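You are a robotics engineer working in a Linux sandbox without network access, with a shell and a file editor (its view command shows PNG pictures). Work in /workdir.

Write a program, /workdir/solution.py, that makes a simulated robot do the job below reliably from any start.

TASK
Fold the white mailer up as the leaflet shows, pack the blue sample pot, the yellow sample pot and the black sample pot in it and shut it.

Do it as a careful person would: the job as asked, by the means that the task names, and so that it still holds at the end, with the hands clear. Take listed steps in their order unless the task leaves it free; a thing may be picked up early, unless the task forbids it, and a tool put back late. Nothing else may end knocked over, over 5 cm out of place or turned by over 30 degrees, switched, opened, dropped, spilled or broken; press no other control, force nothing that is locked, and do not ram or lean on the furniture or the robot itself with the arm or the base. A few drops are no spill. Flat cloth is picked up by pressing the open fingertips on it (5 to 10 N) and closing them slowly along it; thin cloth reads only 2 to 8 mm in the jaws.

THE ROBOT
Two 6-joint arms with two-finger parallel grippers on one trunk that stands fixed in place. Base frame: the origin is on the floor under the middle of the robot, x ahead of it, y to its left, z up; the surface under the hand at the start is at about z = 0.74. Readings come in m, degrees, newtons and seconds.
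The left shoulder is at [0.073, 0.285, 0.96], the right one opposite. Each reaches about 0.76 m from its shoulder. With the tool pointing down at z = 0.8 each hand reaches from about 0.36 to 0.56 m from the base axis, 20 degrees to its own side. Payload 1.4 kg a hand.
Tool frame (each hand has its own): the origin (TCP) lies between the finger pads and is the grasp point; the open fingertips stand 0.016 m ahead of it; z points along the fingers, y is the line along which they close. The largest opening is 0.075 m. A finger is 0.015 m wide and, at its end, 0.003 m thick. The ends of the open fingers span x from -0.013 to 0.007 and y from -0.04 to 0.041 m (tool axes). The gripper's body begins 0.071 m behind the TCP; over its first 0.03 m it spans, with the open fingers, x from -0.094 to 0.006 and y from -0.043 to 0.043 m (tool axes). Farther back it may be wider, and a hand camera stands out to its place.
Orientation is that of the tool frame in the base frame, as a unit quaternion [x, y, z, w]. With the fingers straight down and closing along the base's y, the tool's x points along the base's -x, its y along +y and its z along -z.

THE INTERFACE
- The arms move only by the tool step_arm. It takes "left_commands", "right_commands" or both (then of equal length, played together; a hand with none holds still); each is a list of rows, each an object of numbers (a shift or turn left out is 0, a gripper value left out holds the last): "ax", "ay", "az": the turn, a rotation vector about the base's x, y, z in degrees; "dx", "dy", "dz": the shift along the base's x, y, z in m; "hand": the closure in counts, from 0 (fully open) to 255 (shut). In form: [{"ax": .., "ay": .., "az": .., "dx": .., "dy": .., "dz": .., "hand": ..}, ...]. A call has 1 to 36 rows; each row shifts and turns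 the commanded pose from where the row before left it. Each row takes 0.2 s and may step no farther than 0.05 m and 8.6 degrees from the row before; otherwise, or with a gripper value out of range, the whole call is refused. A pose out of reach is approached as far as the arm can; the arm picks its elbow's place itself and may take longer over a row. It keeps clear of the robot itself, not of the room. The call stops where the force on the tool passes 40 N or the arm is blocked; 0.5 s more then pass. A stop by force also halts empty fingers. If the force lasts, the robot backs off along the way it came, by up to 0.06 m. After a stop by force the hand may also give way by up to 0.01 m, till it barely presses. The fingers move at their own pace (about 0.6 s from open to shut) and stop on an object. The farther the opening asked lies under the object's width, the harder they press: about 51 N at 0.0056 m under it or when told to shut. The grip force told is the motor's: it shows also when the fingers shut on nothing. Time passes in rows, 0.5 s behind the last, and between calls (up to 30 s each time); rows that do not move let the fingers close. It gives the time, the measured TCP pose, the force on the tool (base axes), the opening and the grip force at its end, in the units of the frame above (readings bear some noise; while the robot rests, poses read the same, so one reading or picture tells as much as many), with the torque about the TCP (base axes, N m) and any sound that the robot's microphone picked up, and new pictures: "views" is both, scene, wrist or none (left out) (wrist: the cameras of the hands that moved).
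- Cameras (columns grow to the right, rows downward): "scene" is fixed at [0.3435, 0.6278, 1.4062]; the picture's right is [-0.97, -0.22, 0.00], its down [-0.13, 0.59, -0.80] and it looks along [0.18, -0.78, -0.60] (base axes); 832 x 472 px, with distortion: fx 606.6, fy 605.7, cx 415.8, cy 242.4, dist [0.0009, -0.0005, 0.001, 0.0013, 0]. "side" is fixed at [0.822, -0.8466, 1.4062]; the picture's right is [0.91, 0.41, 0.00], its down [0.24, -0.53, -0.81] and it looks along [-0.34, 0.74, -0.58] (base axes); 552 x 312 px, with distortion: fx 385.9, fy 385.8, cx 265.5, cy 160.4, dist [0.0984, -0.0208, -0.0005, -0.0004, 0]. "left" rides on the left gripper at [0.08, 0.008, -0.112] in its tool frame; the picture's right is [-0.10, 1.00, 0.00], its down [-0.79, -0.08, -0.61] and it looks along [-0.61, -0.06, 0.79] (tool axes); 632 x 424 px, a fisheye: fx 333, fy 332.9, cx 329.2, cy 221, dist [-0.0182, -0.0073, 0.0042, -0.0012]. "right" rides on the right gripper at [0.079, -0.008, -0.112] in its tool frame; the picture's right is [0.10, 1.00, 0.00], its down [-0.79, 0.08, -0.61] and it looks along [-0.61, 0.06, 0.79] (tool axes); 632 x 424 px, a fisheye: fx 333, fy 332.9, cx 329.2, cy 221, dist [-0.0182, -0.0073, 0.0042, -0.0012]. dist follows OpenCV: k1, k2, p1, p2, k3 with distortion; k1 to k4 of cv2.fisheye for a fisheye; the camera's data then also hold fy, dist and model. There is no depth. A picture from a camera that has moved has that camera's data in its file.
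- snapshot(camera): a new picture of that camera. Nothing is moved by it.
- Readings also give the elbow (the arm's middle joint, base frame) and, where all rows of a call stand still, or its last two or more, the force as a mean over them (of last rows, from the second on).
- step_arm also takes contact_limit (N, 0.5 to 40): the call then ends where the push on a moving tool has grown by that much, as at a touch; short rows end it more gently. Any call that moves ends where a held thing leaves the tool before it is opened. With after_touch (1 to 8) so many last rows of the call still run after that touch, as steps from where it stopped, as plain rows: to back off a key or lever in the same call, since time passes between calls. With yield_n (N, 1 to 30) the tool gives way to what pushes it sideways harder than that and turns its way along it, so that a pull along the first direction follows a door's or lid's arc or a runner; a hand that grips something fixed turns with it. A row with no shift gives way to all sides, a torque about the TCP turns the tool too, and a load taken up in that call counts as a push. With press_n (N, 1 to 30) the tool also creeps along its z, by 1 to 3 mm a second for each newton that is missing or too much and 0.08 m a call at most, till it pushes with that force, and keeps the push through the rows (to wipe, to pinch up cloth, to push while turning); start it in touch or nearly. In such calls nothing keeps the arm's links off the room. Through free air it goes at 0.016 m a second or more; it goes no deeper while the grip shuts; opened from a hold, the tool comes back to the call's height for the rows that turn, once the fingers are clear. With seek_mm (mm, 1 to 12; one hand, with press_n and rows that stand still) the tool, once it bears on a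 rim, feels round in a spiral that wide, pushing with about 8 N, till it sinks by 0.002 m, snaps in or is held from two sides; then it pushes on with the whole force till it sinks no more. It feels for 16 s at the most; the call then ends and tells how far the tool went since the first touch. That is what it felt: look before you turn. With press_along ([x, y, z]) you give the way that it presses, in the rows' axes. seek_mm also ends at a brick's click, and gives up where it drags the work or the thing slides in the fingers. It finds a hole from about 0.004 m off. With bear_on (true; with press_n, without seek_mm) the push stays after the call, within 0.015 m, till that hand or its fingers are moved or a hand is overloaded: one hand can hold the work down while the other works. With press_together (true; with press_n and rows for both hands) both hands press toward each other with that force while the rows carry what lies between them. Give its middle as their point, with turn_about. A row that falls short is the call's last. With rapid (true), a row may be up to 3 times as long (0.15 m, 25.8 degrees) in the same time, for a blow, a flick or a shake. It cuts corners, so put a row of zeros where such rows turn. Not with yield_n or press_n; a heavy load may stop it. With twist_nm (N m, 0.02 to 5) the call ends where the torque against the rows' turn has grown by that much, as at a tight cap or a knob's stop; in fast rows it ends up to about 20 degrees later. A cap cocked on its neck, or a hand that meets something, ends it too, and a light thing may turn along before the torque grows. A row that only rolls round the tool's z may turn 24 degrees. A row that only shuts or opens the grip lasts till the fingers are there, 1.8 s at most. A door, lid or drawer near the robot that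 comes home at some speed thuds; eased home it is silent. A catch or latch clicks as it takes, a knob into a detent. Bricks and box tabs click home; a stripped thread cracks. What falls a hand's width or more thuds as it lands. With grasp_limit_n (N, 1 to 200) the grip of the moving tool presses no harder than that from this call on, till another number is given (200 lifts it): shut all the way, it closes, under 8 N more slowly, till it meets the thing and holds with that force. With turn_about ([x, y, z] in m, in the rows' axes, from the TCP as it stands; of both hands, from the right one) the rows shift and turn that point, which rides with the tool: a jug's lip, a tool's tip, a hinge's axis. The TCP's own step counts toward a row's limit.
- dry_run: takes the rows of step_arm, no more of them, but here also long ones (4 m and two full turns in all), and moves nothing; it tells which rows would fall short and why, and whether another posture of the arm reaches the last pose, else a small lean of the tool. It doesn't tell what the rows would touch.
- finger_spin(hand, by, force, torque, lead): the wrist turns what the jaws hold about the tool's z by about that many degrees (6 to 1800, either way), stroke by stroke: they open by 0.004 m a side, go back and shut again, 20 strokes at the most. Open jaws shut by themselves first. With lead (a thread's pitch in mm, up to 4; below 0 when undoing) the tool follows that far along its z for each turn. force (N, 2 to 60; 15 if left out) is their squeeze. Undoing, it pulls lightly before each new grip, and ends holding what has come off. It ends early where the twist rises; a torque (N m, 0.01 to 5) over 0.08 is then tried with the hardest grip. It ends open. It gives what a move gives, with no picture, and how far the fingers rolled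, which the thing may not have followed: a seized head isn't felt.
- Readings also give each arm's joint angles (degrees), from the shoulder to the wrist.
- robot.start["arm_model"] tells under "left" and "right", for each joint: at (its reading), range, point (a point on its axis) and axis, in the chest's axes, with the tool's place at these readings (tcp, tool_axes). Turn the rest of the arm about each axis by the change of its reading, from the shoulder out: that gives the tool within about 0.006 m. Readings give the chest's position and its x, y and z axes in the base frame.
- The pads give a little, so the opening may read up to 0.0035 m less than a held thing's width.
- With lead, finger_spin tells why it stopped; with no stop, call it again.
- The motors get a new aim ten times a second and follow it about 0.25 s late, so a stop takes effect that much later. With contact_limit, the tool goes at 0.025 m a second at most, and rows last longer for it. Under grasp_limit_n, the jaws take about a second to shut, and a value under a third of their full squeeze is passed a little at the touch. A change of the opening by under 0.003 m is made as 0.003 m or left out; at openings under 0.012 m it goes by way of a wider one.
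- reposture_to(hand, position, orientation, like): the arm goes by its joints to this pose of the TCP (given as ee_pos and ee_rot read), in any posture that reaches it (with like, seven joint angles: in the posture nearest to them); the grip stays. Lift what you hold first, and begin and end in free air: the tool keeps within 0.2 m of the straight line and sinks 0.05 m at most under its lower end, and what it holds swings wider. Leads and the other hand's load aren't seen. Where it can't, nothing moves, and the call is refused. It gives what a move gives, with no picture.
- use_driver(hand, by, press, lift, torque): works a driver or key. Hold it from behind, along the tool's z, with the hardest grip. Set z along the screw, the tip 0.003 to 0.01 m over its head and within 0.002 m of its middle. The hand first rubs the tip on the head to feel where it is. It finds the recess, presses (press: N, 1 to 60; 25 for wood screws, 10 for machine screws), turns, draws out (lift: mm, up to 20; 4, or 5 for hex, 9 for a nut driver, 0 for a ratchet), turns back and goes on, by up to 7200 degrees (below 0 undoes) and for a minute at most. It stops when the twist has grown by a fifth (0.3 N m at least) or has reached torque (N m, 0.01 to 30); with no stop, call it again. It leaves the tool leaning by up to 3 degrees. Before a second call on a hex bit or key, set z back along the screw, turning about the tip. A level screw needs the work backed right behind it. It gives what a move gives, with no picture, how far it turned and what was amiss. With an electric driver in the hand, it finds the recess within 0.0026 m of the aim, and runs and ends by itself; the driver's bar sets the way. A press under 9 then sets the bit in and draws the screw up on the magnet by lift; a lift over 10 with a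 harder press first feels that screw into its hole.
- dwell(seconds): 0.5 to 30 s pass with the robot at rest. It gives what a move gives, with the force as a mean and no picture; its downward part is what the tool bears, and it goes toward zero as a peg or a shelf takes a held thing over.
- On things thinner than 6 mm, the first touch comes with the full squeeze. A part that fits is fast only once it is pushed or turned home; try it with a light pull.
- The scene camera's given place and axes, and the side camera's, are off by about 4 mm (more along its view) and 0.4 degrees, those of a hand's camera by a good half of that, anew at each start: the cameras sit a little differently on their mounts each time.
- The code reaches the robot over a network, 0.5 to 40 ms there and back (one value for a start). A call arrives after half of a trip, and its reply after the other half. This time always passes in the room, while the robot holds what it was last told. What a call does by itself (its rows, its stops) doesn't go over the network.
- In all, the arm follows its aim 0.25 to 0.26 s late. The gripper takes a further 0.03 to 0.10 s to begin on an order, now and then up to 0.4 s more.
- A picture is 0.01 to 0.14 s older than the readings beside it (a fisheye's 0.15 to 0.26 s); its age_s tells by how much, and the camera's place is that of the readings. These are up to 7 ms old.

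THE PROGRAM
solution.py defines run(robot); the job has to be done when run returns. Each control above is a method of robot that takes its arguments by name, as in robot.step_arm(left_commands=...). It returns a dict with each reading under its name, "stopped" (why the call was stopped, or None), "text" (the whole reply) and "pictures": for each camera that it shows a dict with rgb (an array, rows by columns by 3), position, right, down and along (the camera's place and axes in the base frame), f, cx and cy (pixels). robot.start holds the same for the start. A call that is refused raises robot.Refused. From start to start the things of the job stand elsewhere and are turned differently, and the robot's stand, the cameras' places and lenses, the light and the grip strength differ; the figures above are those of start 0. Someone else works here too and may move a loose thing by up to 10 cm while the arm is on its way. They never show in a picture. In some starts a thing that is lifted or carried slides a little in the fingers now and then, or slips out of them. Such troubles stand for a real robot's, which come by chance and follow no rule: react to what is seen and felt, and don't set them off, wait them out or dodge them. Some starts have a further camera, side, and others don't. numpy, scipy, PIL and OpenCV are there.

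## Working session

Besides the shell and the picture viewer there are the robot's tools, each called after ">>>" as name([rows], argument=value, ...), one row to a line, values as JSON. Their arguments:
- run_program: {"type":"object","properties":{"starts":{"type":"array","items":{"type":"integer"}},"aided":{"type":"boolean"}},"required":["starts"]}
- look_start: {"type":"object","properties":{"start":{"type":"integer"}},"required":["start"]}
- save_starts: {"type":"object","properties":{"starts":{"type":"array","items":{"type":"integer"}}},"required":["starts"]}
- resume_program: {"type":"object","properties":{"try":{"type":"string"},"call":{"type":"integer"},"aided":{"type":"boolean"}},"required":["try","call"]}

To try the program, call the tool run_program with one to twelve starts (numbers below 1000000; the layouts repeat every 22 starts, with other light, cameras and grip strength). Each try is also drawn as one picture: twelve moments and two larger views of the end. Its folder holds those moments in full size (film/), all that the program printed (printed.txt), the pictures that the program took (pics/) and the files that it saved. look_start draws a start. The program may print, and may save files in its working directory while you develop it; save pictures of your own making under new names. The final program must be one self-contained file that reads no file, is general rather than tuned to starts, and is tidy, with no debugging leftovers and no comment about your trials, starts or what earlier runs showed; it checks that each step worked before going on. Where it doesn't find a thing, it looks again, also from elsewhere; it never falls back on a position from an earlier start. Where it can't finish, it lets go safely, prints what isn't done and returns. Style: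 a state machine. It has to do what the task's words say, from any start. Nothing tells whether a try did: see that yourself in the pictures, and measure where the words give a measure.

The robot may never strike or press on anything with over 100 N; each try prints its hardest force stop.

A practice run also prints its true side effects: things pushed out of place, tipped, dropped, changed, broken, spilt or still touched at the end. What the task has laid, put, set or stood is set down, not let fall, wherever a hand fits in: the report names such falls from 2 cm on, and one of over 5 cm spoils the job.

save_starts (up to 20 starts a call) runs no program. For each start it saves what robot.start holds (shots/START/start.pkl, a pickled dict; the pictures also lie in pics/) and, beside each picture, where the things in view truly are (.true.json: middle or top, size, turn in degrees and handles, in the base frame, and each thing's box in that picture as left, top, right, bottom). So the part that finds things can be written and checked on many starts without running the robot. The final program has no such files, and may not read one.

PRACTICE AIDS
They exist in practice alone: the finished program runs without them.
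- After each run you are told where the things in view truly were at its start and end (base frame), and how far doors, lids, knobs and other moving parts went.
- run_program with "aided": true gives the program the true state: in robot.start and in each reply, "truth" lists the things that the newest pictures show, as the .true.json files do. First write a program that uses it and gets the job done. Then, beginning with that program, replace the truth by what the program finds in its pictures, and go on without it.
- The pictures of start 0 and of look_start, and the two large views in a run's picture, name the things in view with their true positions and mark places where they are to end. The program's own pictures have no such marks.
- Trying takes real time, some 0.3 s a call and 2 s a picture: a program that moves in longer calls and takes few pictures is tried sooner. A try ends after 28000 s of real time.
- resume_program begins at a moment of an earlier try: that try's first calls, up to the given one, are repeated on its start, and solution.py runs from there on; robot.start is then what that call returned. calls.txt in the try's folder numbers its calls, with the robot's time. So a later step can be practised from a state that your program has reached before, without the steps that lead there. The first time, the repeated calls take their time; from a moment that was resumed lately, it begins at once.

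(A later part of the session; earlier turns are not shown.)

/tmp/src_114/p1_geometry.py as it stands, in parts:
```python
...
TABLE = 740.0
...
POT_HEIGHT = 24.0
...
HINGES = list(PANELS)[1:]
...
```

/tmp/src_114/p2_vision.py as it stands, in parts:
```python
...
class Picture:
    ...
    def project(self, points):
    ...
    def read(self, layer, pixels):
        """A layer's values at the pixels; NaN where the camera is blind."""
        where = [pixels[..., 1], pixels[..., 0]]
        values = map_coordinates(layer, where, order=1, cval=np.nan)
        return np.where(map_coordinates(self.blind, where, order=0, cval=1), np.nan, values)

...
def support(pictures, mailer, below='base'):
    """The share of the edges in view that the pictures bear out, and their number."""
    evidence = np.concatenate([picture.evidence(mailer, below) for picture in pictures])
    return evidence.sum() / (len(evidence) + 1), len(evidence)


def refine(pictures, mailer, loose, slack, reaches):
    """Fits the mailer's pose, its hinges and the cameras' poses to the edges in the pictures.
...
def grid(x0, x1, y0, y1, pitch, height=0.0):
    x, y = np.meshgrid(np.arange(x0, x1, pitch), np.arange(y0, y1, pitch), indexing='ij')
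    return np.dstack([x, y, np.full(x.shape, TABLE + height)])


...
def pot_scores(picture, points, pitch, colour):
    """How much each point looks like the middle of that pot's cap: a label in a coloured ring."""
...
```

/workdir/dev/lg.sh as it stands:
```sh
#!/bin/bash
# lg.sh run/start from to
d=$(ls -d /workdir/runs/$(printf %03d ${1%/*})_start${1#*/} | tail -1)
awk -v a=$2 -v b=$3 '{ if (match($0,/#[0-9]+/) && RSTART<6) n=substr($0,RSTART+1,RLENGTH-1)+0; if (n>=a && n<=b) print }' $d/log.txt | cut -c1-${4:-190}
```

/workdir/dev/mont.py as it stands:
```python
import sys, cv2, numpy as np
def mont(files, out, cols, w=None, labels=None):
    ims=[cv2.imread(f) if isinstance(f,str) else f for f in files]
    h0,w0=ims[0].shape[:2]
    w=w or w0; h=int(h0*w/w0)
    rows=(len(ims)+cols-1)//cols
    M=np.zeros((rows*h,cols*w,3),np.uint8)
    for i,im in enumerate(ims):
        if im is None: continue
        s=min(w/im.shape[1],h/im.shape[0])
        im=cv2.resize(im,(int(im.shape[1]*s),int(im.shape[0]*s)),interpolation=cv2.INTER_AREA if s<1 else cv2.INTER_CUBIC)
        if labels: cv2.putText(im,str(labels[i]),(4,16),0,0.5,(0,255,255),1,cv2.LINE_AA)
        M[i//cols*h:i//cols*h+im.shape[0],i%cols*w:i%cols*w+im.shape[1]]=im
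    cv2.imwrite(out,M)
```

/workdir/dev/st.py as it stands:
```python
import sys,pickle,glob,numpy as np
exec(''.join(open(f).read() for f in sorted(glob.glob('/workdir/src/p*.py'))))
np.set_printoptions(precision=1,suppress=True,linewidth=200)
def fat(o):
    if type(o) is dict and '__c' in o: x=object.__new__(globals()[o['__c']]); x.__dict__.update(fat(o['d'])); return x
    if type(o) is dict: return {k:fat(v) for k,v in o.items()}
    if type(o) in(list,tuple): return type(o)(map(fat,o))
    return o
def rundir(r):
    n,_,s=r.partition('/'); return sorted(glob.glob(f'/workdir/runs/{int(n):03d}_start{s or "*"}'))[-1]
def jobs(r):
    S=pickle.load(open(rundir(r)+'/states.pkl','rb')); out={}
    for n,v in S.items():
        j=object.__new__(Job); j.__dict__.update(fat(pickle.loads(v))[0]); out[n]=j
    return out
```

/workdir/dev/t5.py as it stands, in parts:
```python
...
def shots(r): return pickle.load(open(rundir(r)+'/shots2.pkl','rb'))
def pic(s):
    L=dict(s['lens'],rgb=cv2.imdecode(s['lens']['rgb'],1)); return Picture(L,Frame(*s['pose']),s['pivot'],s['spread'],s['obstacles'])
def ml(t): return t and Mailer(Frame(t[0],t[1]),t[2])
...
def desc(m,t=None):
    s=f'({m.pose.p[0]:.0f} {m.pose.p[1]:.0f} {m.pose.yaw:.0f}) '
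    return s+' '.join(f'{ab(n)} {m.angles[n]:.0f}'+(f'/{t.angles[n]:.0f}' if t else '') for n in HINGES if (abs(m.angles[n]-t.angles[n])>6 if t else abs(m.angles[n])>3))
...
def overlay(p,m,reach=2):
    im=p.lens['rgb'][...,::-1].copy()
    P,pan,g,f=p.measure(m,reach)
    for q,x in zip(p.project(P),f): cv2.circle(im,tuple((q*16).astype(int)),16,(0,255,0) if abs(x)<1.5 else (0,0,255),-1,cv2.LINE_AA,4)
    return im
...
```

```bash
cd /workdir; cat src/p2_vision.py; cat dev/t5.py
```

```text
# ---------------------------------------------------------------- vision

class Picture:
    """A white-balanced picture, with its camera's pose and how uncertain that is."""

    def __init__(self, data, pose, pivot, spread, obstacles):
        self.lens = data
        self.pose = self.believed = pose
        self.pivot, self.spread, self.obstacles = pivot, spread, obstacles
        rgb = gaussian_filter(data['rgb'].astype(np.float32), (0.7, 0.7, 0))
        low = rgb.min(-1)
        self.rgb = rgb / rgb[low >= np.percentile(low, 93)].mean(0)
        low, high = self.rgb.min(-1), self.rgb.max(-1)
        self.white = np.maximum(low - 0.5 * (high - low), 0)
        self.green = (self.rgb[..., 1] - self.rgb[..., 0]) / (high + 0.1)
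        self.blind = np.zeros(low.shape, np.uint8)
        if data['model'] == 'fisheye':
            self.blind = self.gripper_mask(high)

    @staticmethod
    def gripper_mask(brightness):
        """The dark things that reach the picture's border: the own fingers and the lens's rim."""
        dark = cv2.morphologyEx(np.uint8(brightness < 0.33), cv2.MORPH_OPEN, np.ones((5, 5)))
        labels = cv2.connectedComponents(dark)[1]
        border = np.unique(np.r_[labels[-1], labels[0, [0, -1]]])
        return cv2.dilate(np.uint8(np.isin(labels, border[border > 0])), np.ones((7, 7)))

    def project(self, points):
        x, y, z = np.moveaxis(self.pose.inv() @ points, -1, 0)
        lens, d = self.lens, self.lens['dist']
        if lens['model'] == 'fisheye':
            radius = np.hypot(x, y) + 1e-9
            angle = np.minimum(np.arctan2(radius, z), 1.5)
            scale = angle * np.polyval([d[3], d[2], d[1], d[0], 1], angle ** 2) / radius
            u, v = x * scale, y * scale
        else:
            x, y = x / np.maximum(z, 1), y / np.maximum(z, 1)
            r2 = np.minimum(x * x + y * y, 2)
            scale = np.polyval([d[4], d[1], d[0], 1], r2)
            u = x * scale + 2 * d[2] * x * y + d[3] * (r2 + 2 * x * x)
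            v = y * scale + 2 * d[3] * x * y + d[2] * (r2 + 2 * y * y)
        return np.stack([lens['f'] * u + lens['cx'], lens['fy'] * v + lens['cy']], -1)

    def read(self, layer, pixels):
        """A layer's values at the pixels; NaN where the camera is blind."""
        where = [pixels[..., 1], pixels[..., 0]]
        values = map_coordinates(layer, where, order=1, cval=np.nan)
        return np.where(map_coordinates(self.blind, where, order=0, cval=1), np.nan, values)

    def unblocked(self, points):
        """Which points no arm hides."""
        rays = points - self.pose.p
        length, rays = np.linalg.norm(rays, axis=-1), unit(rays)
        clear = np.ones(length.shape, bool)
        for centre, radius in self.obstacles:
            centre = centre - self.pose.p
            along = rays @ centre
            clear &= (along < 0) | (along > length) | (centre @ centre - along ** 2 > radius ** 2)
        return clear

    def profiles(self, mailer, below, reach):
        """Across each edge in view, how sharply the card ends at offsets of up to reach."""
        edges = mailer.edges(self.pose.p, below)
        pixels = self.project(edges.points)
        keep = self.unblocked(edges.points) & np.isfinite(self.read(self.white, pixels))
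        edges, pixels = Edges(*(values[keep] for values in edges)), pixels[keep]
        slopes = self.project(edges.points[:, None] + np.eye(3)) - pixels[:, None]
        across = unit(np.einsum('nij,ni->nj', slopes, edges.tangents)) @ [[0, -1], [1, 0]]
        gains = np.einsum('nij,nj->ni', slopes, across)
        sign = np.sign((gains * edges.normals).sum(1))[:, None]
        across, gains = across * sign, gains * sign
        scale = np.linalg.norm(gains, axis=1)
        limit = np.clip(reach * scale, 1.5, 60)[:, None]
        count = int(2 * limit.max(initial=2)) + 3
        offsets = np.arange(-count, count + 1) / 2
        line = pixels[:, None] + offsets[:, None] * across[:, None]
        far_side = line + (across * (edges.cuts * scale)[:, None])[:, None]
        white, beyond, green = (self.read(layer, where) for layer, where in (
            (self.white, line), (self.white, far_side), (self.green, far_side)))

        def fall(values):
            return (values[:, :-4] - values[:, 4:]) / (0.3 + values[:, :-4] + values[:, 4:])

        shaded = edges.shaded[:, None]
        drop = np.fmax(fall(white) * (shaded | (white[:, :-4] > 0.25)),
                       shaded * np.fmax(-0.8 * fall(beyond), green[:, 4:] - green[:, :-4]))
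        offsets = offsets[2:-2]
        drop = np.nan_to_num(drop) * (1 - 0.3 * np.minimum(abs(offsets) / limit, 1) ** 2)
        drop[abs(offsets) > limit + 0.5] = 0
        return edges.points, edges.panels, gains, offsets, drop

    def measure(self, mailer, reach):
        """Edge points, their panels, pixels per mm of shift, and the offsets found (or NaN)."""
        points, panels, gains, offsets, drop = self.profiles(mailer, 'base', reach)
        best = np.clip(drop.argmax(1), 1, len(offsets) - 2)
        a, b, c = (drop[np.arange(len(best)), best + k] for k in (-1, 0, 1))
        found = offsets[best] + 0.25 * np.clip((a - c) / np.minimum(a - 2 * b + c, -1e-6), -1, 1)
        found[(b < 0.05) | (a <= 0) | (c <= 0)] = np.nan
        return points, panels, gains, found

    def evidence(self, mailer, below='base', reach=1.5):
        """For each edge point in view, from 0 to 1, how well the picture bears it out."""
        drop = self.profiles(mailer, below, reach)[-1]
        return np.clip((drop.max(1) - 0.02) / 0.08, 0, 1)


def support(pictures, mailer, below='base'):
    """The share of the edges in view that the pictures bear out, and their number."""
    evidence = np.concatenate([picture.evidence(mailer, below) for picture in pictures])
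    return evidence.sum() / (len(evidence) + 1), len(evidence)


def refine(pictures, mailer, loose, slack, reaches):
    """Fits the mailer's pose, its hinges and the cameras' poses to the edges in the pictures.

    loose is how far the pose may be off (shifts, then turns in radians), slack the same for the
    hinges, in degrees. Gives the mailer, each camera's correction and that one's covariance.
    """
    hinge_spread = np.radians([slack.get(name, 1.0) for name in HINGES])
    prior = np.linalg.inv(block_diag(np.diag(np.r_[loose, hinge_spread] ** 2),
                                     *[picture.spread for picture in pictures]))
    first = 6 + len(HINGES)
    total = np.zeros(len(prior))
    for picture in pictures:
        picture.pose = picture.believed
    for reach in reaches:
        frames = mailer.frames()
        pivots = np.array([frames[name] @ PANELS[name].pivot for name in HINGES])
        axes = np.array([frames[name].R @ PANELS[name].axis for name in HINGES])
        blocks = []
        for k, picture in enumerate(pictures):
            points, panels, gains, found = picture.measure(mailer, reach)
            rows = np.zeros((len(points), len(prior)))
            rows[:, :6] = np.c_[gains, np.cross(points - mailer.pose.p, gains)]
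            swing = np.cross(axes, points[:, None] - pivots)
            rows[:, 6:first] = np.einsum('nhi,ni->nh', swing, gains) * CARRIES[panels]
            rows[:, first + 6 * k:][:, :6] = -np.c_[gains, np.cross(points - picture.pivot, gains)]
            noise = np.hypot(0.4, 0.4 * np.linalg.norm(gains, axis=1))
            blocks.append((np.c_[rows, found] / noise[:, None])[np.isfinite(found)])
        rows, found = np.vstack(blocks)[:, :-1], np.vstack(blocks)[:, -1]
        step = np.zeros(len(prior))
        for width in np.geomspace(reach * 2, max(reach / 4, 1), 6):
            weights = 1 / (1 + ((found - rows @ step) / width) ** 2) / (8 * max(reach / 3, 1) ** 2)
            information = prior + rows.T @ (weights[:, None] * rows)
            step = np.linalg.solve(information, rows.T @ (weights * found) - prior @ total)
        total += step
        angles = {name: mailer.angles[name] + np.degrees(change)
                  for name, change in zip(HINGES, step[6:first])}
        mailer = Mailer(mailer.pose.nudged(step[:6]), angles)
        for picture, twist in zip(pictures, step[first:].reshape(-1, 6)):
            picture.pose = picture.pose.nudged(twist, picture.pivot)
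    covariance = np.linalg.inv(information)
    return mailer, total[first:].reshape(-1, 6), [
        covariance[k:k + 6, k:k + 6] for k in range(first, len(prior), 6)]


def scan(pictures, mailer, hinge, low, high):
    """The mailer with that hinge at the angle, from low to high, that fits the pictures best."""
    def score(candidate):
        return sum((picture.evidence(candidate, hinge) - 0.45).sum() for picture in pictures)

    return max((mailer.changed(angles={hinge: angle}) for angle in np.arange(low, high + 1, 3.0)),
               key=score)


def search(pictures, mailer, shift, turn, pitch):
    """The mailer moved to the best place on a grid of shifts and turns about its present one."""
    steps = np.arange(-(shift // pitch), shift // pitch + 1) * pitch
    shifts = np.array([(x, y, 0) for x in steps for y in steps])
    count = int(np.ceil(turn / (0.35 * pitch)))
    poses = [mailer.pose @ Frame(R=rz(angle)) for angle in np.linspace(-turn, turn, 2 * count + 1)]
    scores = np.zeros((len(poses), len(shifts)))
    for picture in pictures:
        for k, pose in enumerate(poses):
            points, normals = (a[::3] for a in mailer.changed(pose).edges(picture.pose.p)[:2])
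            inside, outside = (
                picture.read(picture.white, picture.project(shifts[:, None] + points + away))
                for away in (-0.6 * pitch * normals, 0.6 * pitch * normals))
            contrast = (inside - outside) / (0.3 + inside + outside)
            scores[k] += np.nansum(np.clip(contrast, -0.15, 0.15) - 0.03, 1)
    k, j = np.unravel_index(scores.argmax(), scores.shape)
    return mailer.changed(Frame(poses[k].p + shifts[j], poses[k].R))


def grid(x0, x1, y0, y1, pitch, height=0.0):
    x, y = np.meshgrid(np.arange(x0, x1, pitch), np.arange(y0, y1, pitch), indexing='ij')
    return np.dstack([x, y, np.full(x.shape, TABLE + height)])


def from_above(picture, points):
    """The colours at a grid of points, as red, green and blue layers; NaN where not in view."""
    pixels = picture.project(points)
    clear = picture.unblocked(points)
    return [np.where(clear, picture.read(picture.rgb[..., k], pixels), np.nan) for k in range(3)]


def ring_mean(layer, inner, outer, pitch):
    steps = np.arange(-(outer // pitch), outer // pitch + 1) * pitch
    radius = np.hypot(*np.meshgrid(steps, steps))
    kernel = np.float32((radius >= inner) & (radius <= outer))
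    return cv2.filter2D(np.nan_to_num(layer).astype(np.float32), -1, kernel / kernel.sum())


def pot_scores(picture, points, pitch, colour):
    """How much each point looks like the middle of that pot's cap: a label in a coloured ring."""
    red, green, blue = from_above(picture, points)
    high = np.maximum(np.maximum(red, green), blue)
    low = np.minimum(np.minimum(red, green), blue)
    tint = {'blue': 5 * (np.minimum(blue - red - 0.3 * high, blue - green - 0.05 * high)) / high,
            'yellow': 5 * (np.minimum(green - blue - 0.2 * high, red - green + 0.05)) / high,
            'black': np.minimum(6 * (0.42 - high), 25 * (0.07 - green + red))}[colour]
    tint = np.clip(tint, 0, 1)
    label = np.clip(4 * (low - 0.5 * (high - low) - 0.3), 0, 1)
    ring = ring_mean(tint, 16.5, 21, pitch) - ring_mean(tint, 32, 40, pitch)
    middle = ring_mean(label, 0, 15, pitch) - ring_mean(label, 16.5, 21, pitch)
    steep = np.clip((unit(picture.pose.p - points)[..., 2] - 0.35) / 0.25, 0, 1)
    return steep * np.maximum(ring, 0) * (0.35 + 0.65 * np.maximum(middle, 0))


def find_pot(pictures, colour, points, pitch, allowed=True):
    """The likeliest place of a pot among a grid of points, and its score from 0 to 1."""
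    scores = np.array([pot_scores(picture, points, pitch, colour) for picture in pictures])
    scores = scores * allowed
    total = gaussian_filter(scores ** 2, (0, 6 / pitch, 6 / pitch)).sum(0)
    near = np.linalg.norm(points - points.reshape(-1, 3)[total.argmax()], axis=-1) < 15
    best = max(scores * near, key=np.max)
    weights = np.maximum(best - 0.8 * best.max(), 0)[..., None] + 1e-12
    return (points * weights).sum((0, 1))[:2] / weights.sum(), best.max()


class Table:
    """The table top's extent, and where on it something else stands."""
    PITCH = 5.0
    POINTS = grid(100, 950, -700, 700, PITCH)

    def __init__(self, pictures, mailer, known):
        bare = np.zeros(self.POINTS.shape[:2], bool)
        for picture in pictures:
            red, green, blue = from_above(picture, self.POINTS)
            bare |= (green > 1.15 * red) & (green > 1.04 * blue) & (green > 0.15)
        bare = cv2.morphologyEx(np.uint8(bare), cv2.MORPH_OPEN, np.ones((3, 3)))
        if not bare.any():
            raise Stuck('the table was not found')
        extent = np.zeros_like(bare)
        flat = mailer.pose.inv() @ self.POINTS
        loose = np.any([within(panel, flat, 20) for panel in PANELS.values()], 0)
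        for place in known:
            loose |= np.linalg.norm(self.POINTS[..., :2] - place, axis=-1) < 50
        labels = cv2.connectedComponents(np.uint8(bare | loose))[1]
        top = bare & (labels == np.bincount(labels[bare > 0]).argmax())
        cv2.fillConvexPoly(extent, cv2.convexHull(cv2.findNonZero(top)), 1)
        free = cv2.morphologyEx(np.uint8(top | loose), cv2.MORPH_CLOSE, np.ones((7, 7)))
        self.inside = cv2.distanceTransform(extent, cv2.DIST_L2, 5) * self.PITCH
        self.room = cv2.distanceTransform(free & extent, cv2.DIST_L2, 5) * self.PITCH
        x, y = self.POINTS[..., 0], self.POINTS[..., 1]
        behind = np.uint8((free == 0) & (x > 550))
        self.far = x[(behind > 0) & (abs(y) < 300)].min(initial=950)
        self.inside *= 1 - cv2.morphologyEx(behind, cv2.MORPH_OPEN, np.ones((17, 17)))

    def value(self, layer, points):
        cells = (np.asarray(points)[..., :2] - self.POINTS[0, 0, :2]) / self.PITCH
        return map_coordinates(layer, np.moveaxis(cells, -1, 0), order=1)


import sys,time
exec(open('/workdir/dev/st.py').read())
import pickle
def shots(r): return pickle.load(open(rundir(r)+'/shots2.pkl','rb'))
def pic(s):
    L=dict(s['lens'],rgb=cv2.imdecode(s['lens']['rgb'],1)); return Picture(L,Frame(*s['pose']),s['pivot'],s['spread'],s['obstacles'])
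def ml(t): return t and Mailer(Frame(t[0],t[1]),t[2])
def ab(n): return ''.join(w[0] for w in n.split())
def desc(m,t=None):
    s=f'({m.pose.p[0]:.0f} {m.pose.p[1]:.0f} {m.pose.yaw:.0f}) '
    return s+' '.join(f'{ab(n)} {m.angles[n]:.0f}'+(f'/{t.angles[n]:.0f}' if t else '') for n in HINGES if (abs(m.angles[n]-t.angles[n])>6 if t else abs(m.angles[n])>3))
sys.path.insert(0,'/workdir/dev')
from mont import mont
def overlay(p,m,reach=2):
    im=p.lens['rgb'][...,::-1].copy()
    P,pan,g,f=p.measure(m,reach)
    for q,x in zip(p.project(P),f): cv2.circle(im,tuple((q*16).astype(int)),16,(0,255,0) if abs(x)<1.5 else (0,0,255),-1,cv2.LINE_AA,4)
    return im
def load(r,ns):
    S=[s for s in shots(r) if s['n'] in ns]
    J=jobs(r); j=J[max(n for n in J if n<ns[0])]
    exp=ml(S[0]['model']); exp=exp.changed(on_table(*exp.pose.p[:2],exp.pose.yaw))
    return j,[pic(s) for s in S],exp,ml(S[0]['true'])
```

```bash
cd /workdir; ls runs/114_start102 | head; cat > /tmp/a.py <<'E'
exec(open('/workdir/dev/t5.py').read())
S=shots('114/102')
print(len(S))
for s in S[:40]:
    p=pic(s); m=ml(s['model']); t=ml(s['true'])
    print(s['n'],s.get('cam'),desc(m) if m else None,'|',desc(t) if t else None, support([p],m) if m else None)
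E
python3 /tmp/a.py
```

```text
calls.txt
film
film.png
log.txt
pics
printed.txt
shots2.pkl
solution.py
states.pkl
330
2 scene None | (505 151 -123)  None
4 left (492 157 -123)  | (505 151 -123)  (np.float64(0.34548358953513236), 327)
6 left (492 157 -123)  | (505 151 -123)  (np.float64(0.7101507321409045), 311)
8 left (492 157 -123)  | (505 151 -123)  (np.float64(0.9640992569420548), 236)
10 left (492 157 -123)  | (505 151 -123)  (np.float64(0.27939335130450255), 304)
12 left (492 157 -123)  | (505 151 -123)  (np.float64(0.8414574017789519), 231)
14 left (492 157 -123)  | (505 151 -123)  (np.float64(0.7521126434860017), 178)
16 left (492 157 -123)  | (505 151 -123)  (np.float64(0.9806648960207907), 215)
18 left (492 157 -123)  | (505 151 -123)  (np.float64(0.9810647758948609), 118)
20 left (492 157 -123)  | (505 151 -123)  (np.float64(0.9895150331759773), 211)
22 left (492 157 -123)  | (505 151 -123)  (np.float64(0.9652953354622998), 182)
24 left (492 157 -123)  | (505 151 -123)  (np.float64(0.9868114958324754), 235)
26 left (492 157 -123)  | (505 151 -123)  (np.float64(0.9438153410308736), 284)
28 left (492 157 -123)  | (505 151 -123)  (np.float64(0.894390853326156), 195)
30 left (492 157 -123)  | (505 151 -123)  (np.float64(0.9617198854082827), 272)
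32 left (492 157 -123)  | (505 151 -123)  (np.float64(0.9931702661762634), 199)
34 left (492 157 -123)  | (505 151 -123)  (np.float64(0.9267301601008552), 290)
37 right (492 157 -123)  | (505 151 -123)  (np.float64(0.3718018872775341), 304)
39 right (492 157 -123)  | (505 151 -123)  (np.float64(0.3020148959746274), 345)
41 right (492 157 -123)  | (505 151 -123)  (np.float64(0.20328781657733103), 356)
43 right (492 157 -123)  | (505 151 -123)  (np.float64(0.37787045049481094), 177)
45 right (492 157 -123)  | (505 151 -123)  (np.float64(0.35320620416080156), 289)
47 right (492 157 -123)  | (505 151 -123)  (np.float64(0.6098888071627554), 301)
49 right (492 157 -123)  | (505 151 -123)  (np.float64(0.7860969632186228), 332)
51 right (492 157 -123)  | (505 151 -123)  (np.float64(0.4201844327567306), 243)
53 right (492 157 -123)  | (505 151 -123)  (np.float64(0.6154298056859746), 304)
55 right (492 157 -123)  | (505 151 -123)  (np.float64(0.6678240222327356), 185)
57 right (492 157 -123)  | (505 151 -123)  (np.float64(0.6125525903746016), 256)
59 right (492 157 -123)  | (505 151 -123)  (np.float64(0.762024889063895), 252)
61 right (492 157 -123)  | (505 151 -123)  (np.float64(0.5724500999702806), 111)
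63 right (492 157 -123)  | (505 151 -123)  (np.float64(0.7300227043578611), 361)
65 right (492 157 -123)  | (505 151 -123)  (np.float64(0.8991393931334981), 340)
67 right (492 157 -123)  | (505 151 -123)  (np.float64(0.824734376205842), 232)
70 scene (492 157 -123)  | (505 151 -123)  (np.float64(0.3240293491682578), 341)
72 left (492 157 -123)  | (505 151 -123)  (np.float64(0.34034093916577557), 326)
74 left (492 157 -123)  | (505 151 -123)  (np.float64(0.7268807767720136), 310)
76 left (492 157 -123)  | (505 151 -123)  (np.float64(0.9518643825084362), 240)
78 left (492 157 -123)  | (505 151 -123)  (np.float64(0.285979985359975), 306)
80 left (492 157 -123)  | (505 151 -123)  (np.float64(0.7633183200586944), 225)
82 left (492 157 -123)  | (505 151 -123)  (np.float64(0.7718598588337574), 176)
```

```bash
cd /workdir; cat > /tmp/a.py <<'E'
exec(open('/workdir/dev/t5.py').read())
S=shots('114/102')
fixed = [0.01] * 3 + [1e-4] * 3
ims=[]
for s in S[1:33]:
    p=pic(s); m=ml(s['model']); t=ml(s['true'])
    out=[]
    for reaches in ((12, 8, 5, 3, 2, 2), (45, 30, 30, 20, 12, 8, 5, 3, 2, 2)):
        mm,tw,rem=refine([p],m,fixed,dict.fromkeys(HINGES,0.3),reaches)
        sh,c=support([p],mm)
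        out.append(f'{sh:.2f} {c} {np.round(tw[0][:3],0)} {np.round(np.degrees(tw[0][3:]),1)}')
    print(s['n'],s['cam'],*out, sep=' | ')
    if s['n'] in (37,39,41,49,59,65): ims.append(overlay(p,mm))
cv2.imwrite('dev/m1.png',np.vstack([np.hstack(ims[:3]),np.hstack(ims[3:])]))
E
python3 /tmp/a.py
```

```text
4 | left | 0.95 355 [-8.  2.  6.] [ 0.2 -4.5 -3.2] | 0.95 355 [-8.  2.  6.] [ 0.2 -4.5 -3.2]
6 | left | 0.96 314 [ 0.  0. -3.] [ 0.4  0.3 -0.1] | 0.96 314 [ 0.  0. -3.] [ 0.4  0.3 -0.1]
8 | left | 0.98 238 [ 1. -0. -1.] [ 0.3 -0.  -0.1] | 0.98 238 [ 1. -0. -1.] [ 0.3 -0.  -0.1]
10 | left | 0.98 308 [-1. -4. -4.] [-0.8  0.4 -0.4] | 0.98 308 [-1. -4. -4.] [-0.8  0.4 -0.4]
12 | left | 0.97 247 [ 0.  2. -1.] [ 0.1 -0.1  0.1] | 0.97 247 [ 0.  2. -1.] [ 0.1 -0.1  0.1]
14 | left | 0.99 177 [-1.  3. -1.] [ 0.2  0.  -0. ] | 0.99 177 [-1.  3. -1.] [ 0.2  0.  -0. ]
16 | left | 0.98 212 [-1. -1.  0.] [ 0.1  0.1 -0.1] | 0.98 212 [-1. -1.  0.] [ 0.1  0.1 -0.1]
18 | left | 0.99 117 [-1.  0. -1.] [-0.1 -0.  -0.2] | 0.99 117 [-1.  0. -1.] [-0.1 -0.  -0.2]
20 | left | 0.99 211 [-1.  1.  0.] [ 0.1 -0.1 -0. ] | 0.99 211 [-1.  1.  0.] [ 0.1 -0.1 -0. ]
22 | left | 0.97 182 [-1.  1.  0.] [-0.1 -0.   0.1] | 0.97 182 [-1.  1.  0.] [-0.1 -0.   0.1]
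24 | left | 0.99 235 [-1.  0. -1.] [-0.1 -0.1 -0.1] | 0.99 235 [-1.  0. -1.] [-0.1 -0.1 -0.1]
26 | left | 0.97 282 [-0. -1.  0.] [-0.1 -0.1 -0.1] | 0.97 282 [-0. -1.  0.] [-0.1 -0.1 -0.1]
28 | left | 0.98 198 [ 1.  1. -0.] [ 0.1 -0.1  0.2] | 0.98 198 [ 1.  1. -0.] [ 0.1 -0.1  0.2]
30 | left | 0.98 273 [-1. -1. -0.] [ 0.1  0.1 -0.1] | 0.98 273 [-1. -1. -0.] [ 0.1  0.1 -0.1]
32 | left | 0.99 199 [ 0.  1. -1.] [-0.  0. -0.] | 0.99 199 [ 0.  1. -1.] [-0.  0. -0.]
34 | left | 0.97 288 [ 1. -1. -0.] [-0.1 -0.2 -0.2] | 0.97 288 [ 1. -1. -0.] [-0.1 -0.2 -0.2]
37 | right | 0.74 312 [-14.  11.  -5.] [ 1.6  1.5 -2.9] | 0.74 312 [-14.  10.  -5.] [ 1.6  1.5 -2.9]
39 | right | 0.81 343 [-14.   7.  -5.] [ 1.1  1.7 -2.7] | 0.81 343 [-14.   7.  -5.] [ 1.1  1.7 -2.7]
41 | right | 0.82 351 [-13.   4.  -5.] [ 0.8  1.8 -2.6] | 0.82 351 [-13.   4.  -5.] [ 0.8  1.8 -2.6]
43 | right | 0.62 175 [-13.   8.  -6.] [ 0.9 -0.3 -3.2] | 0.62 175 [-13.   8.  -6.] [ 0.9 -0.3 -3.2]
45 | right | 0.91 290 [-12.   4.  -2.] [ 0.3  0.6 -3.4] | 0.91 290 [-12.   4.  -2.] [ 0.3  0.6 -3.4]
47 | right | 0.77 308 [-2. -1. -1.] [-0.2  0.3  0.3] | 0.77 308 [-2. -1. -1.] [-0.2  0.3  0.3]
49 | right | 0.81 333 [ 0. -2. -0.] [-0.1  0.   0.3] | 0.81 333 [ 0. -2. -0.] [-0.1  0.   0.3]
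51 | right | 0.85 245 [-5.  0.  0.] [-0.4  0.5  0.4] | 0.85 245 [-5.  0.  0.] [-0.4  0.5  0.4]
53 | right | 0.88 302 [-3.  2.  1.] [0.1 0.4 0.5] | 0.88 302 [-3.  2.  1.] [0.1 0.4 0.5]
55 | right | 0.85 184 [-2.  2. -1.] [0.  0.3 0.3] | 0.85 184 [-2.  2. -1.] [0.  0.3 0.3]
57 | right | 0.84 255 [-3.  2. -0.] [0.  0.2 0.2] | 0.84 255 [-3.  2. -0.] [0.  0.2 0.2]
59 | right | 0.81 254 [-1.  3.  1.] [ 0.3 -0.   0. ] | 0.81 254 [-1.  3.  1.] [ 0.3 -0.   0. ]
61 | right | 0.73 117 [ 1.  3. -0.] [ 0.5 -0.2 -0.1] | 0.73 117 [ 1.  3. -0.] [ 0.5 -0.2 -0.1]
63 | right | 0.75 359 [1. 2. 0.] [ 0.1 -0.2  0.1] | 0.75 359 [1. 2. 0.] [ 0.1 -0.2  0.1]
65 | right | 0.90 341 [-1. -0.  1.] [-0.1  0.  -0.1] | 0.90 341 [-1. -0.  1.] [-0.1  0.  -0.1]
67 | right | 0.88 234 [1. 0. 0.] [ 0.1 -0.1  0.2] | 0.88 234 [1. 0. 0.] [ 0.1 -0.1  0.2]
```

View /workdir/dev/m1.png

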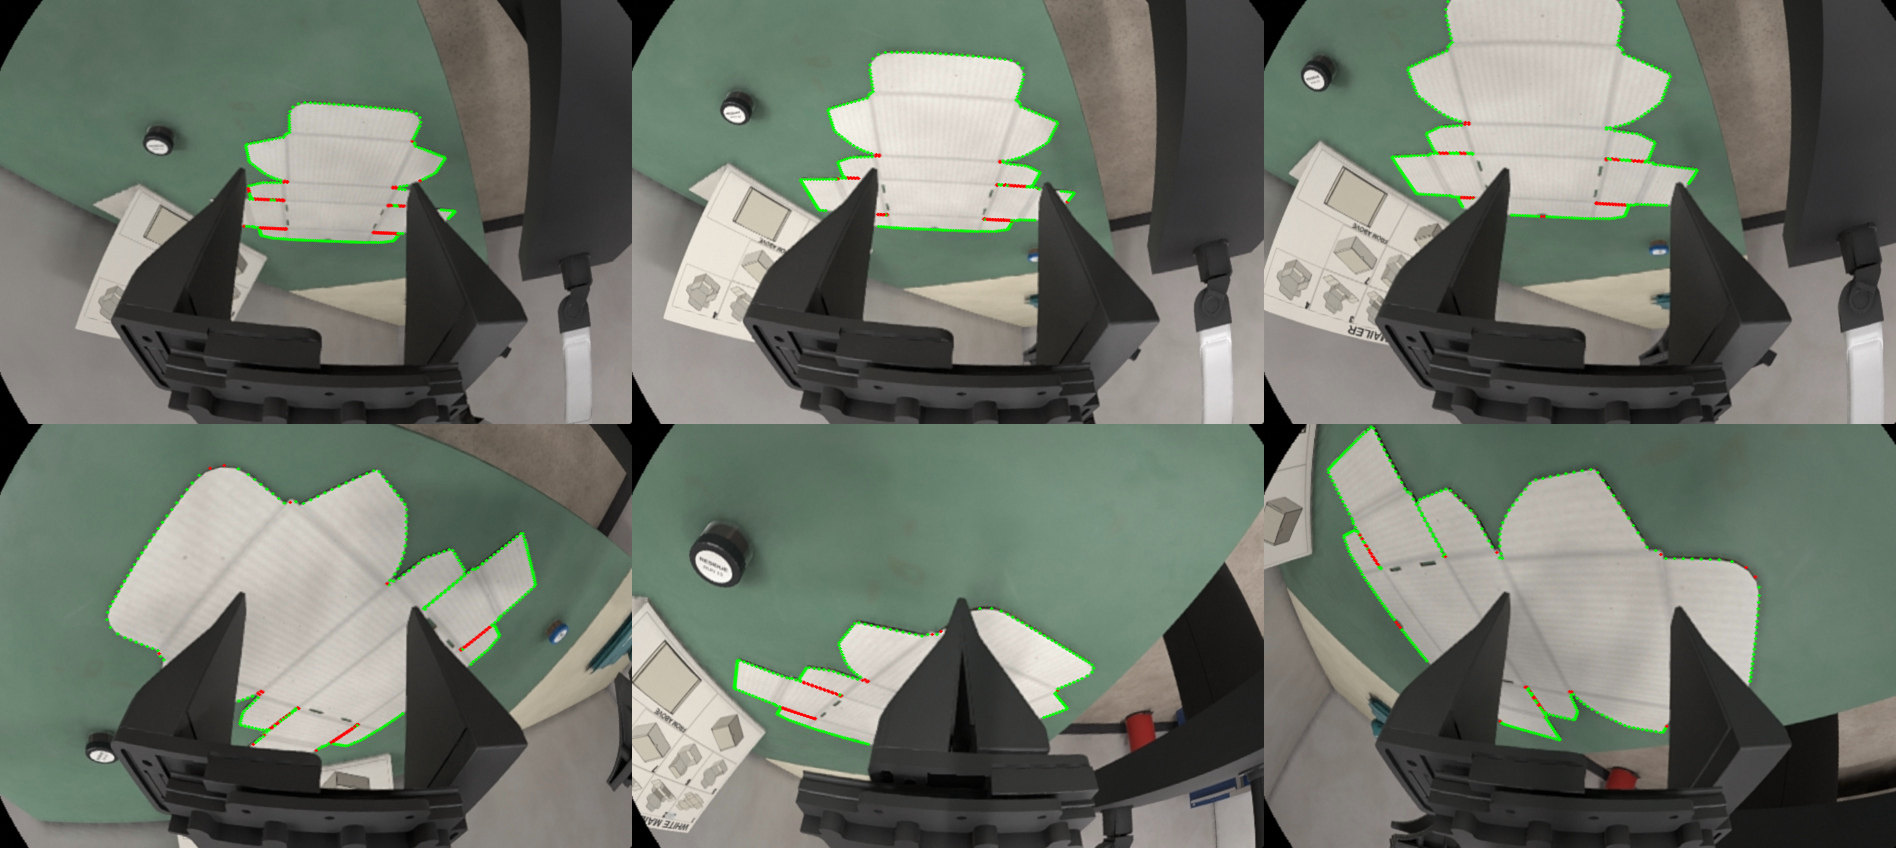

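```bash
cd /workdir; cat src/p1_geometry.py | sed -n 95,250p
```

```text
        return np.r_[other.p - self.p, rotvec(other.R @ self.R.T)]

    def toward(self, other, share, pivot=(0, 0, 0)):
        """Part of the way to another frame, with the local point pivot going straight."""
        start = self @ pivot
        twist = np.r_[other @ pivot - start, rotvec(other.R @ self.R.T)]
        return self.nudged(share * twist, start)


def on_table(x, y, yaw):
    return Frame((x, y, TABLE), rz(yaw))


WORLD = on_table(0, 0, 0)


# ---------------------------------------------------------------- the mailer

Panel = namedtuple('Panel', 'parent pivot axis outline normals')
# Along outlines: how wide the card's cut side looks, and whether the face is turned from the light.
Edges = namedtuple('Edges', 'points normals tangents cuts shaded panels')
CARD = 3.0


def make_panels():
    """The flat blank: each panel with its hinge and its counter-clockwise outline."""
    panels = {}

    def add(name, parent, pivot, axis, outline):
        outline = cv2.convexHull(np.array(outline, np.float32))[:, 0].astype(float)
        normals = unit(np.roll(outline, -1, 0) - outline) @ [[0, -1], [1, 0]]
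        panels[name] = Panel(parent, np.r_[pivot, CARD / 2], np.r_[axis, 0.0], outline, normals)

    def mirrored(points, sx, sy):
        return [(sx * x, sy * y) for x, y in points]

    def rectangle(x0, x1, y0, y1):
        return [(x0, y0), (x1, y0), (x1, y1), (x0, y1)]

    tuck = [(244, 76.7), (280, 76.7), (289, 75), (296, 70), (300, 63), (300.7, 56)]
    ear = [(64.8, 90), (122.6, 90), (120.4, 122), (107.7, 146), (68.5, 146), (64.8, 142)]
    wing = [(127, 82), (237.5, 82), (218.7, 134.6), (178, 134.6), (150, 117), (140, 108),
            (134, 100), (129, 90)]
    inner = [(-59.2, 163.1), (59.2, 163.1), (56.3, 223), (-56.3, 223)]
    add('base', None, (0, 0), (0, 0), rectangle(-61.5, 61.5, -93.2, 93.2))
    add('front wall', 'base', (-61.5, 0), (0, 1), rectangle(-124.3, -61.5, -90, 90))
    add('back wall', 'base', (61.5, 0), (0, -1), rectangle(61.5, 124.5, -90, 90))
    add('lid', 'back wall', (124.5, 0), (0, -1), rectangle(124.5, 244, -82, 82))
    add('tuck flap', 'lid', (244, 0), (0, -1), tuck + mirrored(tuck, 1, -1))
    for side, m in SIDE.items():
        add(side + ' front ear', 'front wall', (0, 90 * m), (m, 0), mirrored(ear, -1, m))
        add(side + ' back ear', 'back wall', (0, 90 * m), (m, 0), mirrored(ear, 1, m))
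        add(side + ' wing', 'lid', (0, 82 * m), (m, 0), mirrored(wing, 1, m))
        add(side + ' outer wall', 'base', (0, 93.2 * m), (m, 0),
            rectangle(-63, 63, 93.2 * m, 156.2 * m))
        add(side + ' wall top', side + ' outer wall', (0, 156.2 * m), (m, 0),
            rectangle(-59.2, 59.2, 156.2 * m, 163.1 * m))
        add(side + ' inner wall', side + ' wall top', (0, 163.1 * m), (m, 0),
            mirrored(inner, 1, m))
    return panels


PANELS = make_panels()
HINGES = list(PANELS)[1:]
OUTLINE = np.vstack([np.c_[p.outline, np.zeros(len(p.outline))] for p in PANELS.values()])


def within(panel, points, margin=0.0):
    """Which points of the flat blank lie on the panel, grown by the margin."""
    reach = (panel.outline * panel.normals).sum(1) + margin
    return (points[..., :2] @ panel.normals.T <= reach).all(-1)


def chain(name):
    """The hinges between a panel and the base."""
    return [] if name == 'base' else [name] + chain(PANELS[name].parent)


def outline_samples(name, spacing=5.0):
    """Points round a panel, their outward normals, and the panel across each (or '')."""
    panel = PANELS[name]
    points, normals = [], []
    for a, b, normal in zip(panel.outline, np.roll(panel.outline, -1, 0), panel.normals):
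        count = int(np.linalg.norm(b - a) / spacing)
        for i in range(count):
            points.append(np.r_[a + (b - a) * (i + 0.5) / count, CARD / 2])
            normals.append(np.r_[normal, 0])
    points, normals = np.array(points), np.array(normals)
    across = np.full(len(points), '', object)
    for other in PANELS:
        if other != name:
            across[within(PANELS[other], points + 0.5 * normals)] = other
    return points, normals, across


SAMPLES = {name: outline_samples(name) for name in PANELS}
CARRIES = np.array([[hinge in chain(name) for hinge in HINGES] for name in PANELS])


class Mailer:
    """Where the mailer's base lies and how far each hinge is folded."""

    def __init__(self, pose, angles=None):
        self.pose = pose
        self.angles = dict.fromkeys(HINGES, 0.0) | (angles or {})

    def changed(self, pose=None, angles=None):
        return Mailer(pose or self.pose, self.angles | (angles or {}))

    def frames(self):
        """For each panel, the map from the flat blank to the room."""
        frames = {'base': self.pose}
        for name in HINGES:
            panel = PANELS[name]
            turn = rot(panel.axis * np.radians(self.angles[name]))
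            frames[name] = frames[panel.parent] @ Frame(panel.pivot - turn @ panel.pivot, turn)
        return frames

    def hides(self, points, eye):
        """Which points the card hides from the eye."""
        hidden = np.zeros(len(points), bool)
        distance = np.linalg.norm(points - eye, axis=1)
        for name, frame in self.frames().items():
            inverse = frame.inv()
            a, b = inverse @ points, inverse @ eye
            share = (CARD / 2 - a[:, 2]) / (b[2] - a[:, 2] + 1e-9)
            crosses = (share * distance > 4) & (share < 1) & (abs(a[:, 2] - CARD / 2) > 1.6)
            hidden |= crosses & within(PANELS[name], a + share[:, None] * (b - a), 1.5)
        return hidden

    def edges(self, eye, below='base'):
        """The outlines that an eye sees, of a panel and those that hang on it."""
        frames = self.frames()
        facing = {name: unit(eye - frame @ SAMPLES[name][0].mean(0)) @ frame.R[:, 2]
                  for name, frame in frames.items()}
        parts = []
        for number, (name, frame) in enumerate(frames.items()):
            covered = name.endswith('ear') and self.angles[name.split()[0] + ' inner wall'] > 60
            if covered or below not in chain(name) + ['base']:
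                continue
            points, normals, across = SAMPLES[name]
            rim = np.isin(across, [other for other in PANELS if facing[other] * facing[name] < 0])
            keep = ((across == '') | rim) & (abs(facing[name]) > 0.12)
            face = np.sign(facing[name]) * frame.R[:, 2]
            normals = normals @ frame.R.T
            tangents = np.cross(frame.R[:, 2], normals)
            out = unit(np.cross(tangents, eye - frame @ points))
            out *= np.sign((out * normals).sum(1))[:, None]
            points = frame @ points + np.where(rim[:, None], out, face) * CARD / 2
            cuts = ~rim * np.maximum(-CARD * out @ face, 0)
            flags = np.tile([face[2] < 0.8, number], (len(points), 1))
            parts.append(np.c_[points, out, tangents, cuts, flags][keep])
        parts = np.vstack(parts)
        parts = parts[~self.hides(parts[:, :3], eye)]
        return Edges(*np.split(parts[:, :9], 3, 1), parts[:, 9], *parts[:, 10:].T.astype(int))
```

```bash
cd /workdir; sed -n 76,100p runs/114_start105/log.txt | cut -c1-220; cat runs/114_start105/printed.txt | tail -30 | cut -c1-200
```

```text
   #148 r(-179 396 10) o(-163 18 -0.1) e(-0 2 3) F(-4 -1 1) w74.5
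   #149 r(-178 396 6) o(-163 18 0.3) e(1 2 -0) F(-1 -0 1) w41.4
   #150 r(-114 651 50) o(168 17 0.2) e(2 -1 -4) F(-1 1 -1) w41.4
   #151 r(-117 654 9) o(168 18 0.2) e(0 1 3) F(3 -0 1) w41.4
   #152 r(-114 654 80) o(168 18 0.0) e(2 1 -6) F(1 -0 -2) w74.5
#152 t=211 real=341 == clear_pots right
   #153 l(117 -16 190) o(-115 12 -0.0) e(-0 -4 0) F(3 -2 -1) w75.0 r(74 509 189) o(125 12 0.3) e(-1 1 -1) F(-4 -1 1) w74.5
   #157 l(45 -88 192) o(-170 28 0.2) e(1 -1 2) F(-1 1 1) w75.0 r(-6 571 190) o(179 28 -0.1) e(4 -0 -0) F(1 -1 -0) w74.5
  #160 pots far 725.0 blue(543 515)err(-1 -2) yellow(585 -397)err(3 -4) black(512 -422)err(1 -3)
#160 t=215 real=355 == turn_blank right
   #161 l(99 -141 189) o(125 28 0.2) e(2 -1 -1) F(2 1 -1) w75.0 r(75 155 194) o(-116 28 -0.0) e(2 2 4) F(2 3 -1) w74.5
  #163 look (446 241 175) moved(1 -0 0) sup 0.90 err[-0.6  0.4 -0.1] 
STUCK turn_blank the blank is out of reach
   #164 l(116 -167 239) o(125 28 0.2) e(1 -2 -3) F(1 2 -2) w75.0
   #165 l(116 -170 239) o(125 28 0.4) e(0 -2 0) F(1 0 0) w75.0
   #166 l(126 -114 163) o(-175 15 0.3) e(1 -3 3) F(-1 -2 1) w75.0
  #167 anchor left 
   #168 r(89 181 245) o(-116 28 -0.0) e(2 0 -2) F(-1 -2 -1) w74.5
   #169 r(89 181 244) o(-116 28 -0.1) e(-0 -0 -1) F(-0 -1 1) w74.5
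   #170 r(69 607 159) o(-175 15 -0.1) e(1 -1 -1) F(5 0 -3) w74.5
  #171 anchor right 
#171 t=230 real=368 end
  #171 anchor right  #171 t=230 real=368 end 
```

```bash
cd /workdir; grep -n 'pots far\|pack_pots:\| pot ' runs/114_start107/log.txt | cut -c1-220; dev/lg.sh 114/107 453 501 200 | tail -34
```

```text
49:  #95 pots far 730.0 blue(422 182)err(2 -2) yellow(297 -308)err(-0 3) black(470 -649)err(119 -213)
62:  #122 pots far 730.0 blue(423 180)err(2 -4) yellow(584 -394)err(-0 1) black(466 -649)err(115 -213)
75:  #149 pots far 730.0 blue(585 395)err(3 -3) yellow(584 -394)err(-0 1) black(467 -649)err(115 -212)
318:pack_pots: the blue pot is not in the jaws
335:  #430 pots far 730.0 blue(617 344)err(0 -5) yellow(584 -392)err(-0 3) black(473 -649)err(121 -212)
362:pack_pots: the black pot is not where it was seen
379:  #490 pots far 730.0 black(472 -649)err(120 -212)
382:pack_pots: the black pot is not where it was seen
399:  #524 pots far 730.0 black(474 -649)err(122 -212)
402:pack_pots: the black pot is not where it was seen
419:  #558 pots far 730.0 black(473 -649)err(122 -212)
422:pack_pots: the black pot is not where it was seen
439:  #592 pots far 730.0 black(474 -649)err(122 -212)
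442:pack_pots: the black pot is not where it was seen
459:  #626 pots far 730.0 black(474 -649)err(122 -212)
462:pack_pots: the black pot is not where it was seen
479:  #660 pots far 730.0 black(473 -648)err(122 -212)
482:pack_pots: the black pot is not where it was seen
   #454 l(-70 157 190) o(-65 28 -0.1) e(0 2 0) F(-1 -0 0) w74.6 r(-99 -139 188) o(55 28 0.1) e(-1 -0 -2) F(0 0 -2) w74.6
  #456 look (394 -0 5) moved(0 -1 -0) sup 0.78 err[-1.8  0.9  0.3] riw 93/98
   #457 l(-33 365 159) o(-5 15 -0.1) e(-1 0 -1) F(-5 -1 -3) w74.6 r(-97 -350 160) o(-5 15 0.4) e(-1 2 0) F(-3 3 -4) w74.6
   #458 r(9 -639 78) o(-47 26 0.5) e(1 1 3) F(-2 2 -1) w74.6
pack_pots: the black pot is not where it was seen
   #460 l(-49 365 214) o(-6 15 -0.2) e(-1 -0 -3) F(-3 -0 -4) w74.6
   #461 l(-49 366 214) o(-5 15 -0.2) e(-0 1 0) F(1 -0 -0) w74.6
   #462 l(-31 366 163) o(-5 15 -0.1) e(1 1 2) F(4 0 2) w74.6
  #463 anchor left 
   #464 r(-8 -622 133) o(-47 27 0.3) e(2 -2 0) F(3 -3 -2) w74.6
   #465 r(-9 -621 132) o(-47 26 0.4) e(-1 0 -1) F(-4 4 -1) w74.6
   #466 r(-95 -356 160) o(-5 15 -0.0) e(1 -2 -0) F(2 -1 -0) w74.6
  #467 anchor right 
#467 t=803 real=1202 == pack_pots right
   #468 l(-72 156 190) o(-64 28 0.0) e(-0 2 -0) F(-0 -0 0) w74.6 r(-100 -141 190) o(54 28 0.1) e(-2 -2 0) F(1 -0 0) w74.6
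  #470 look (394 0 5) moved(-1 0 0) sup 0.78 err[-1.3  0.5  0.2] riw 93/98
   #471 l(-41 263 190) o(54 12 -0.6) e(-1 -1 0) F(-2 -0 -1) w74.6 r(-87 -252 190) o(-65 12 0.2) e(-1 1 -0) F(-2 1 -0) w74.6
   #475 l(45 326 191) o(-0 28 0.4) e(-1 -1 1) F(-1 -0 1) w74.6 r(-14 -330 192) o(-10 28 -0.3) e(-1 1 2) F(-3 0 -1) w74.6
   #479 l(-22 303 190) o(-25 5 0.0) e(-0 0 0) F(2 0 1) w74.6 r(-76 -296 190) o(14 5 -0.2) e(-1 -1 0) F(-1 -0 -1) w74.6
   #483 l(38 249 189) o(-20 28 0.2) e(-0 1 -1) F(2 0 1) w74.6 r(-8 -253 189) o(10 28 -0.1) e(-1 -1 -1) F(3 -1 1) w74.6
   #487 l(50 376 189) o(14 28 -0.1) e(-0 -0 -1) F(-1 -1 0) w74.6 r(-19 -378 190) o(-25 28 0.5) e(-2 2 -0) F(-2 1 -1) w74.6
  #490 pots far 730.0 black(472 -649)err(120 -212)
   #491 l(-30 366 160) o(-5 15 0.5) e(1 1 -0) F(5 0 1) w74.6 r(-94 -353 160) o(-5 15 -0.2) e(2 0 0) F(5 -1 1) w74.6
   #492 r(8 -638 78) o(-47 26 0.5) e(1 1 2) F(-2 2 1) w74.6
pack_pots: the black pot is not where it was seen
   #494 l(-47 366 215) o(-5 15 0.3) e(-1 0 -2) F(-2 -1 -4) w74.6
   #495 l(-47 366 216) o(-5 15 0.5) e(0 0 1) F(1 -1 1) w74.6
   #496 l(-30 365 163) o(-5 15 0.3) e(1 1 3) F(-1 0 2) w74.6
  #497 anchor left 
   #498 r(-7 -621 131) o(-47 27 0.3) e(3 -2 -1) F(1 -2 -0) w74.6
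   #499 r(-7 -620 129) o(-47 26 0.4) e(0 1 -1) F(-7 4 -1) w74.6
   #500 r(-94 -355 159) o(-5 15 0.1) e(2 -1 -1) F(3 -2 1) w74.6
  #501 anchor right 
#501 t=835 real=1244 == pack_pots right
```

```bash
cd /workdir; cat > /tmp/a.py <<'E'
exec(open('/workdir/dev/t5.py').read())
S=[s for s in shots('114/107') if 75<s['n']<=95]
points = grid(150, 800, -650, 650, 2.5, POT_HEIGHT)
ims=[]
for s in S:
    p=pic(s)
    sc=pot_scores(p,points,2.5,'black')
    def near(q): 
        k=np.linalg.norm(points[...,:2]-q,axis=-1)<12
        return round(float(sc[k].max()),2)
    print(s['n'],s['cam'],'true',near((351,-436)),'false',near((470,-649)))
    if s['cam']=='right':
        im=p.lens['rgb'][...,::-1].copy()
        for q,c in (((351,-436),(0,255,0)),((470,-649),(0,0,255))):
            cv2.circle(im,tuple(p.project(np.r_[q,TABLE+POT_HEIGHT]).astype(int)),25,c,1)
        ims.append(im)
ims.append(ims[0]*0)
cv2.imwrite('dev/m1.png',np.vstack([np.hstack(ims[:3]),np.hstack(ims[3:6])]))
E
python3 /tmp/a.py
```

```text
77 left true 0.0 false 0.0
78 right true 0.01 false 0.0
79 scene true 0.0 false 0.06
81 left true 0.0 false 0.0
82 right true 0.0 false 0.0
83 scene true 0.0 false 0.0
85 left true 0.0 false 0.0
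86 right true 0.38 false 0.27
87 scene true 0.0 false 0.01
89 left true 0.0 false 0.0
90 right true 0.0 false 0.0
91 scene true 0.0 false 0.0
93 left true 0.0 false 0.0
94 right true 0.0 false 0.25
95 scene true 0.15 false 0.05
```

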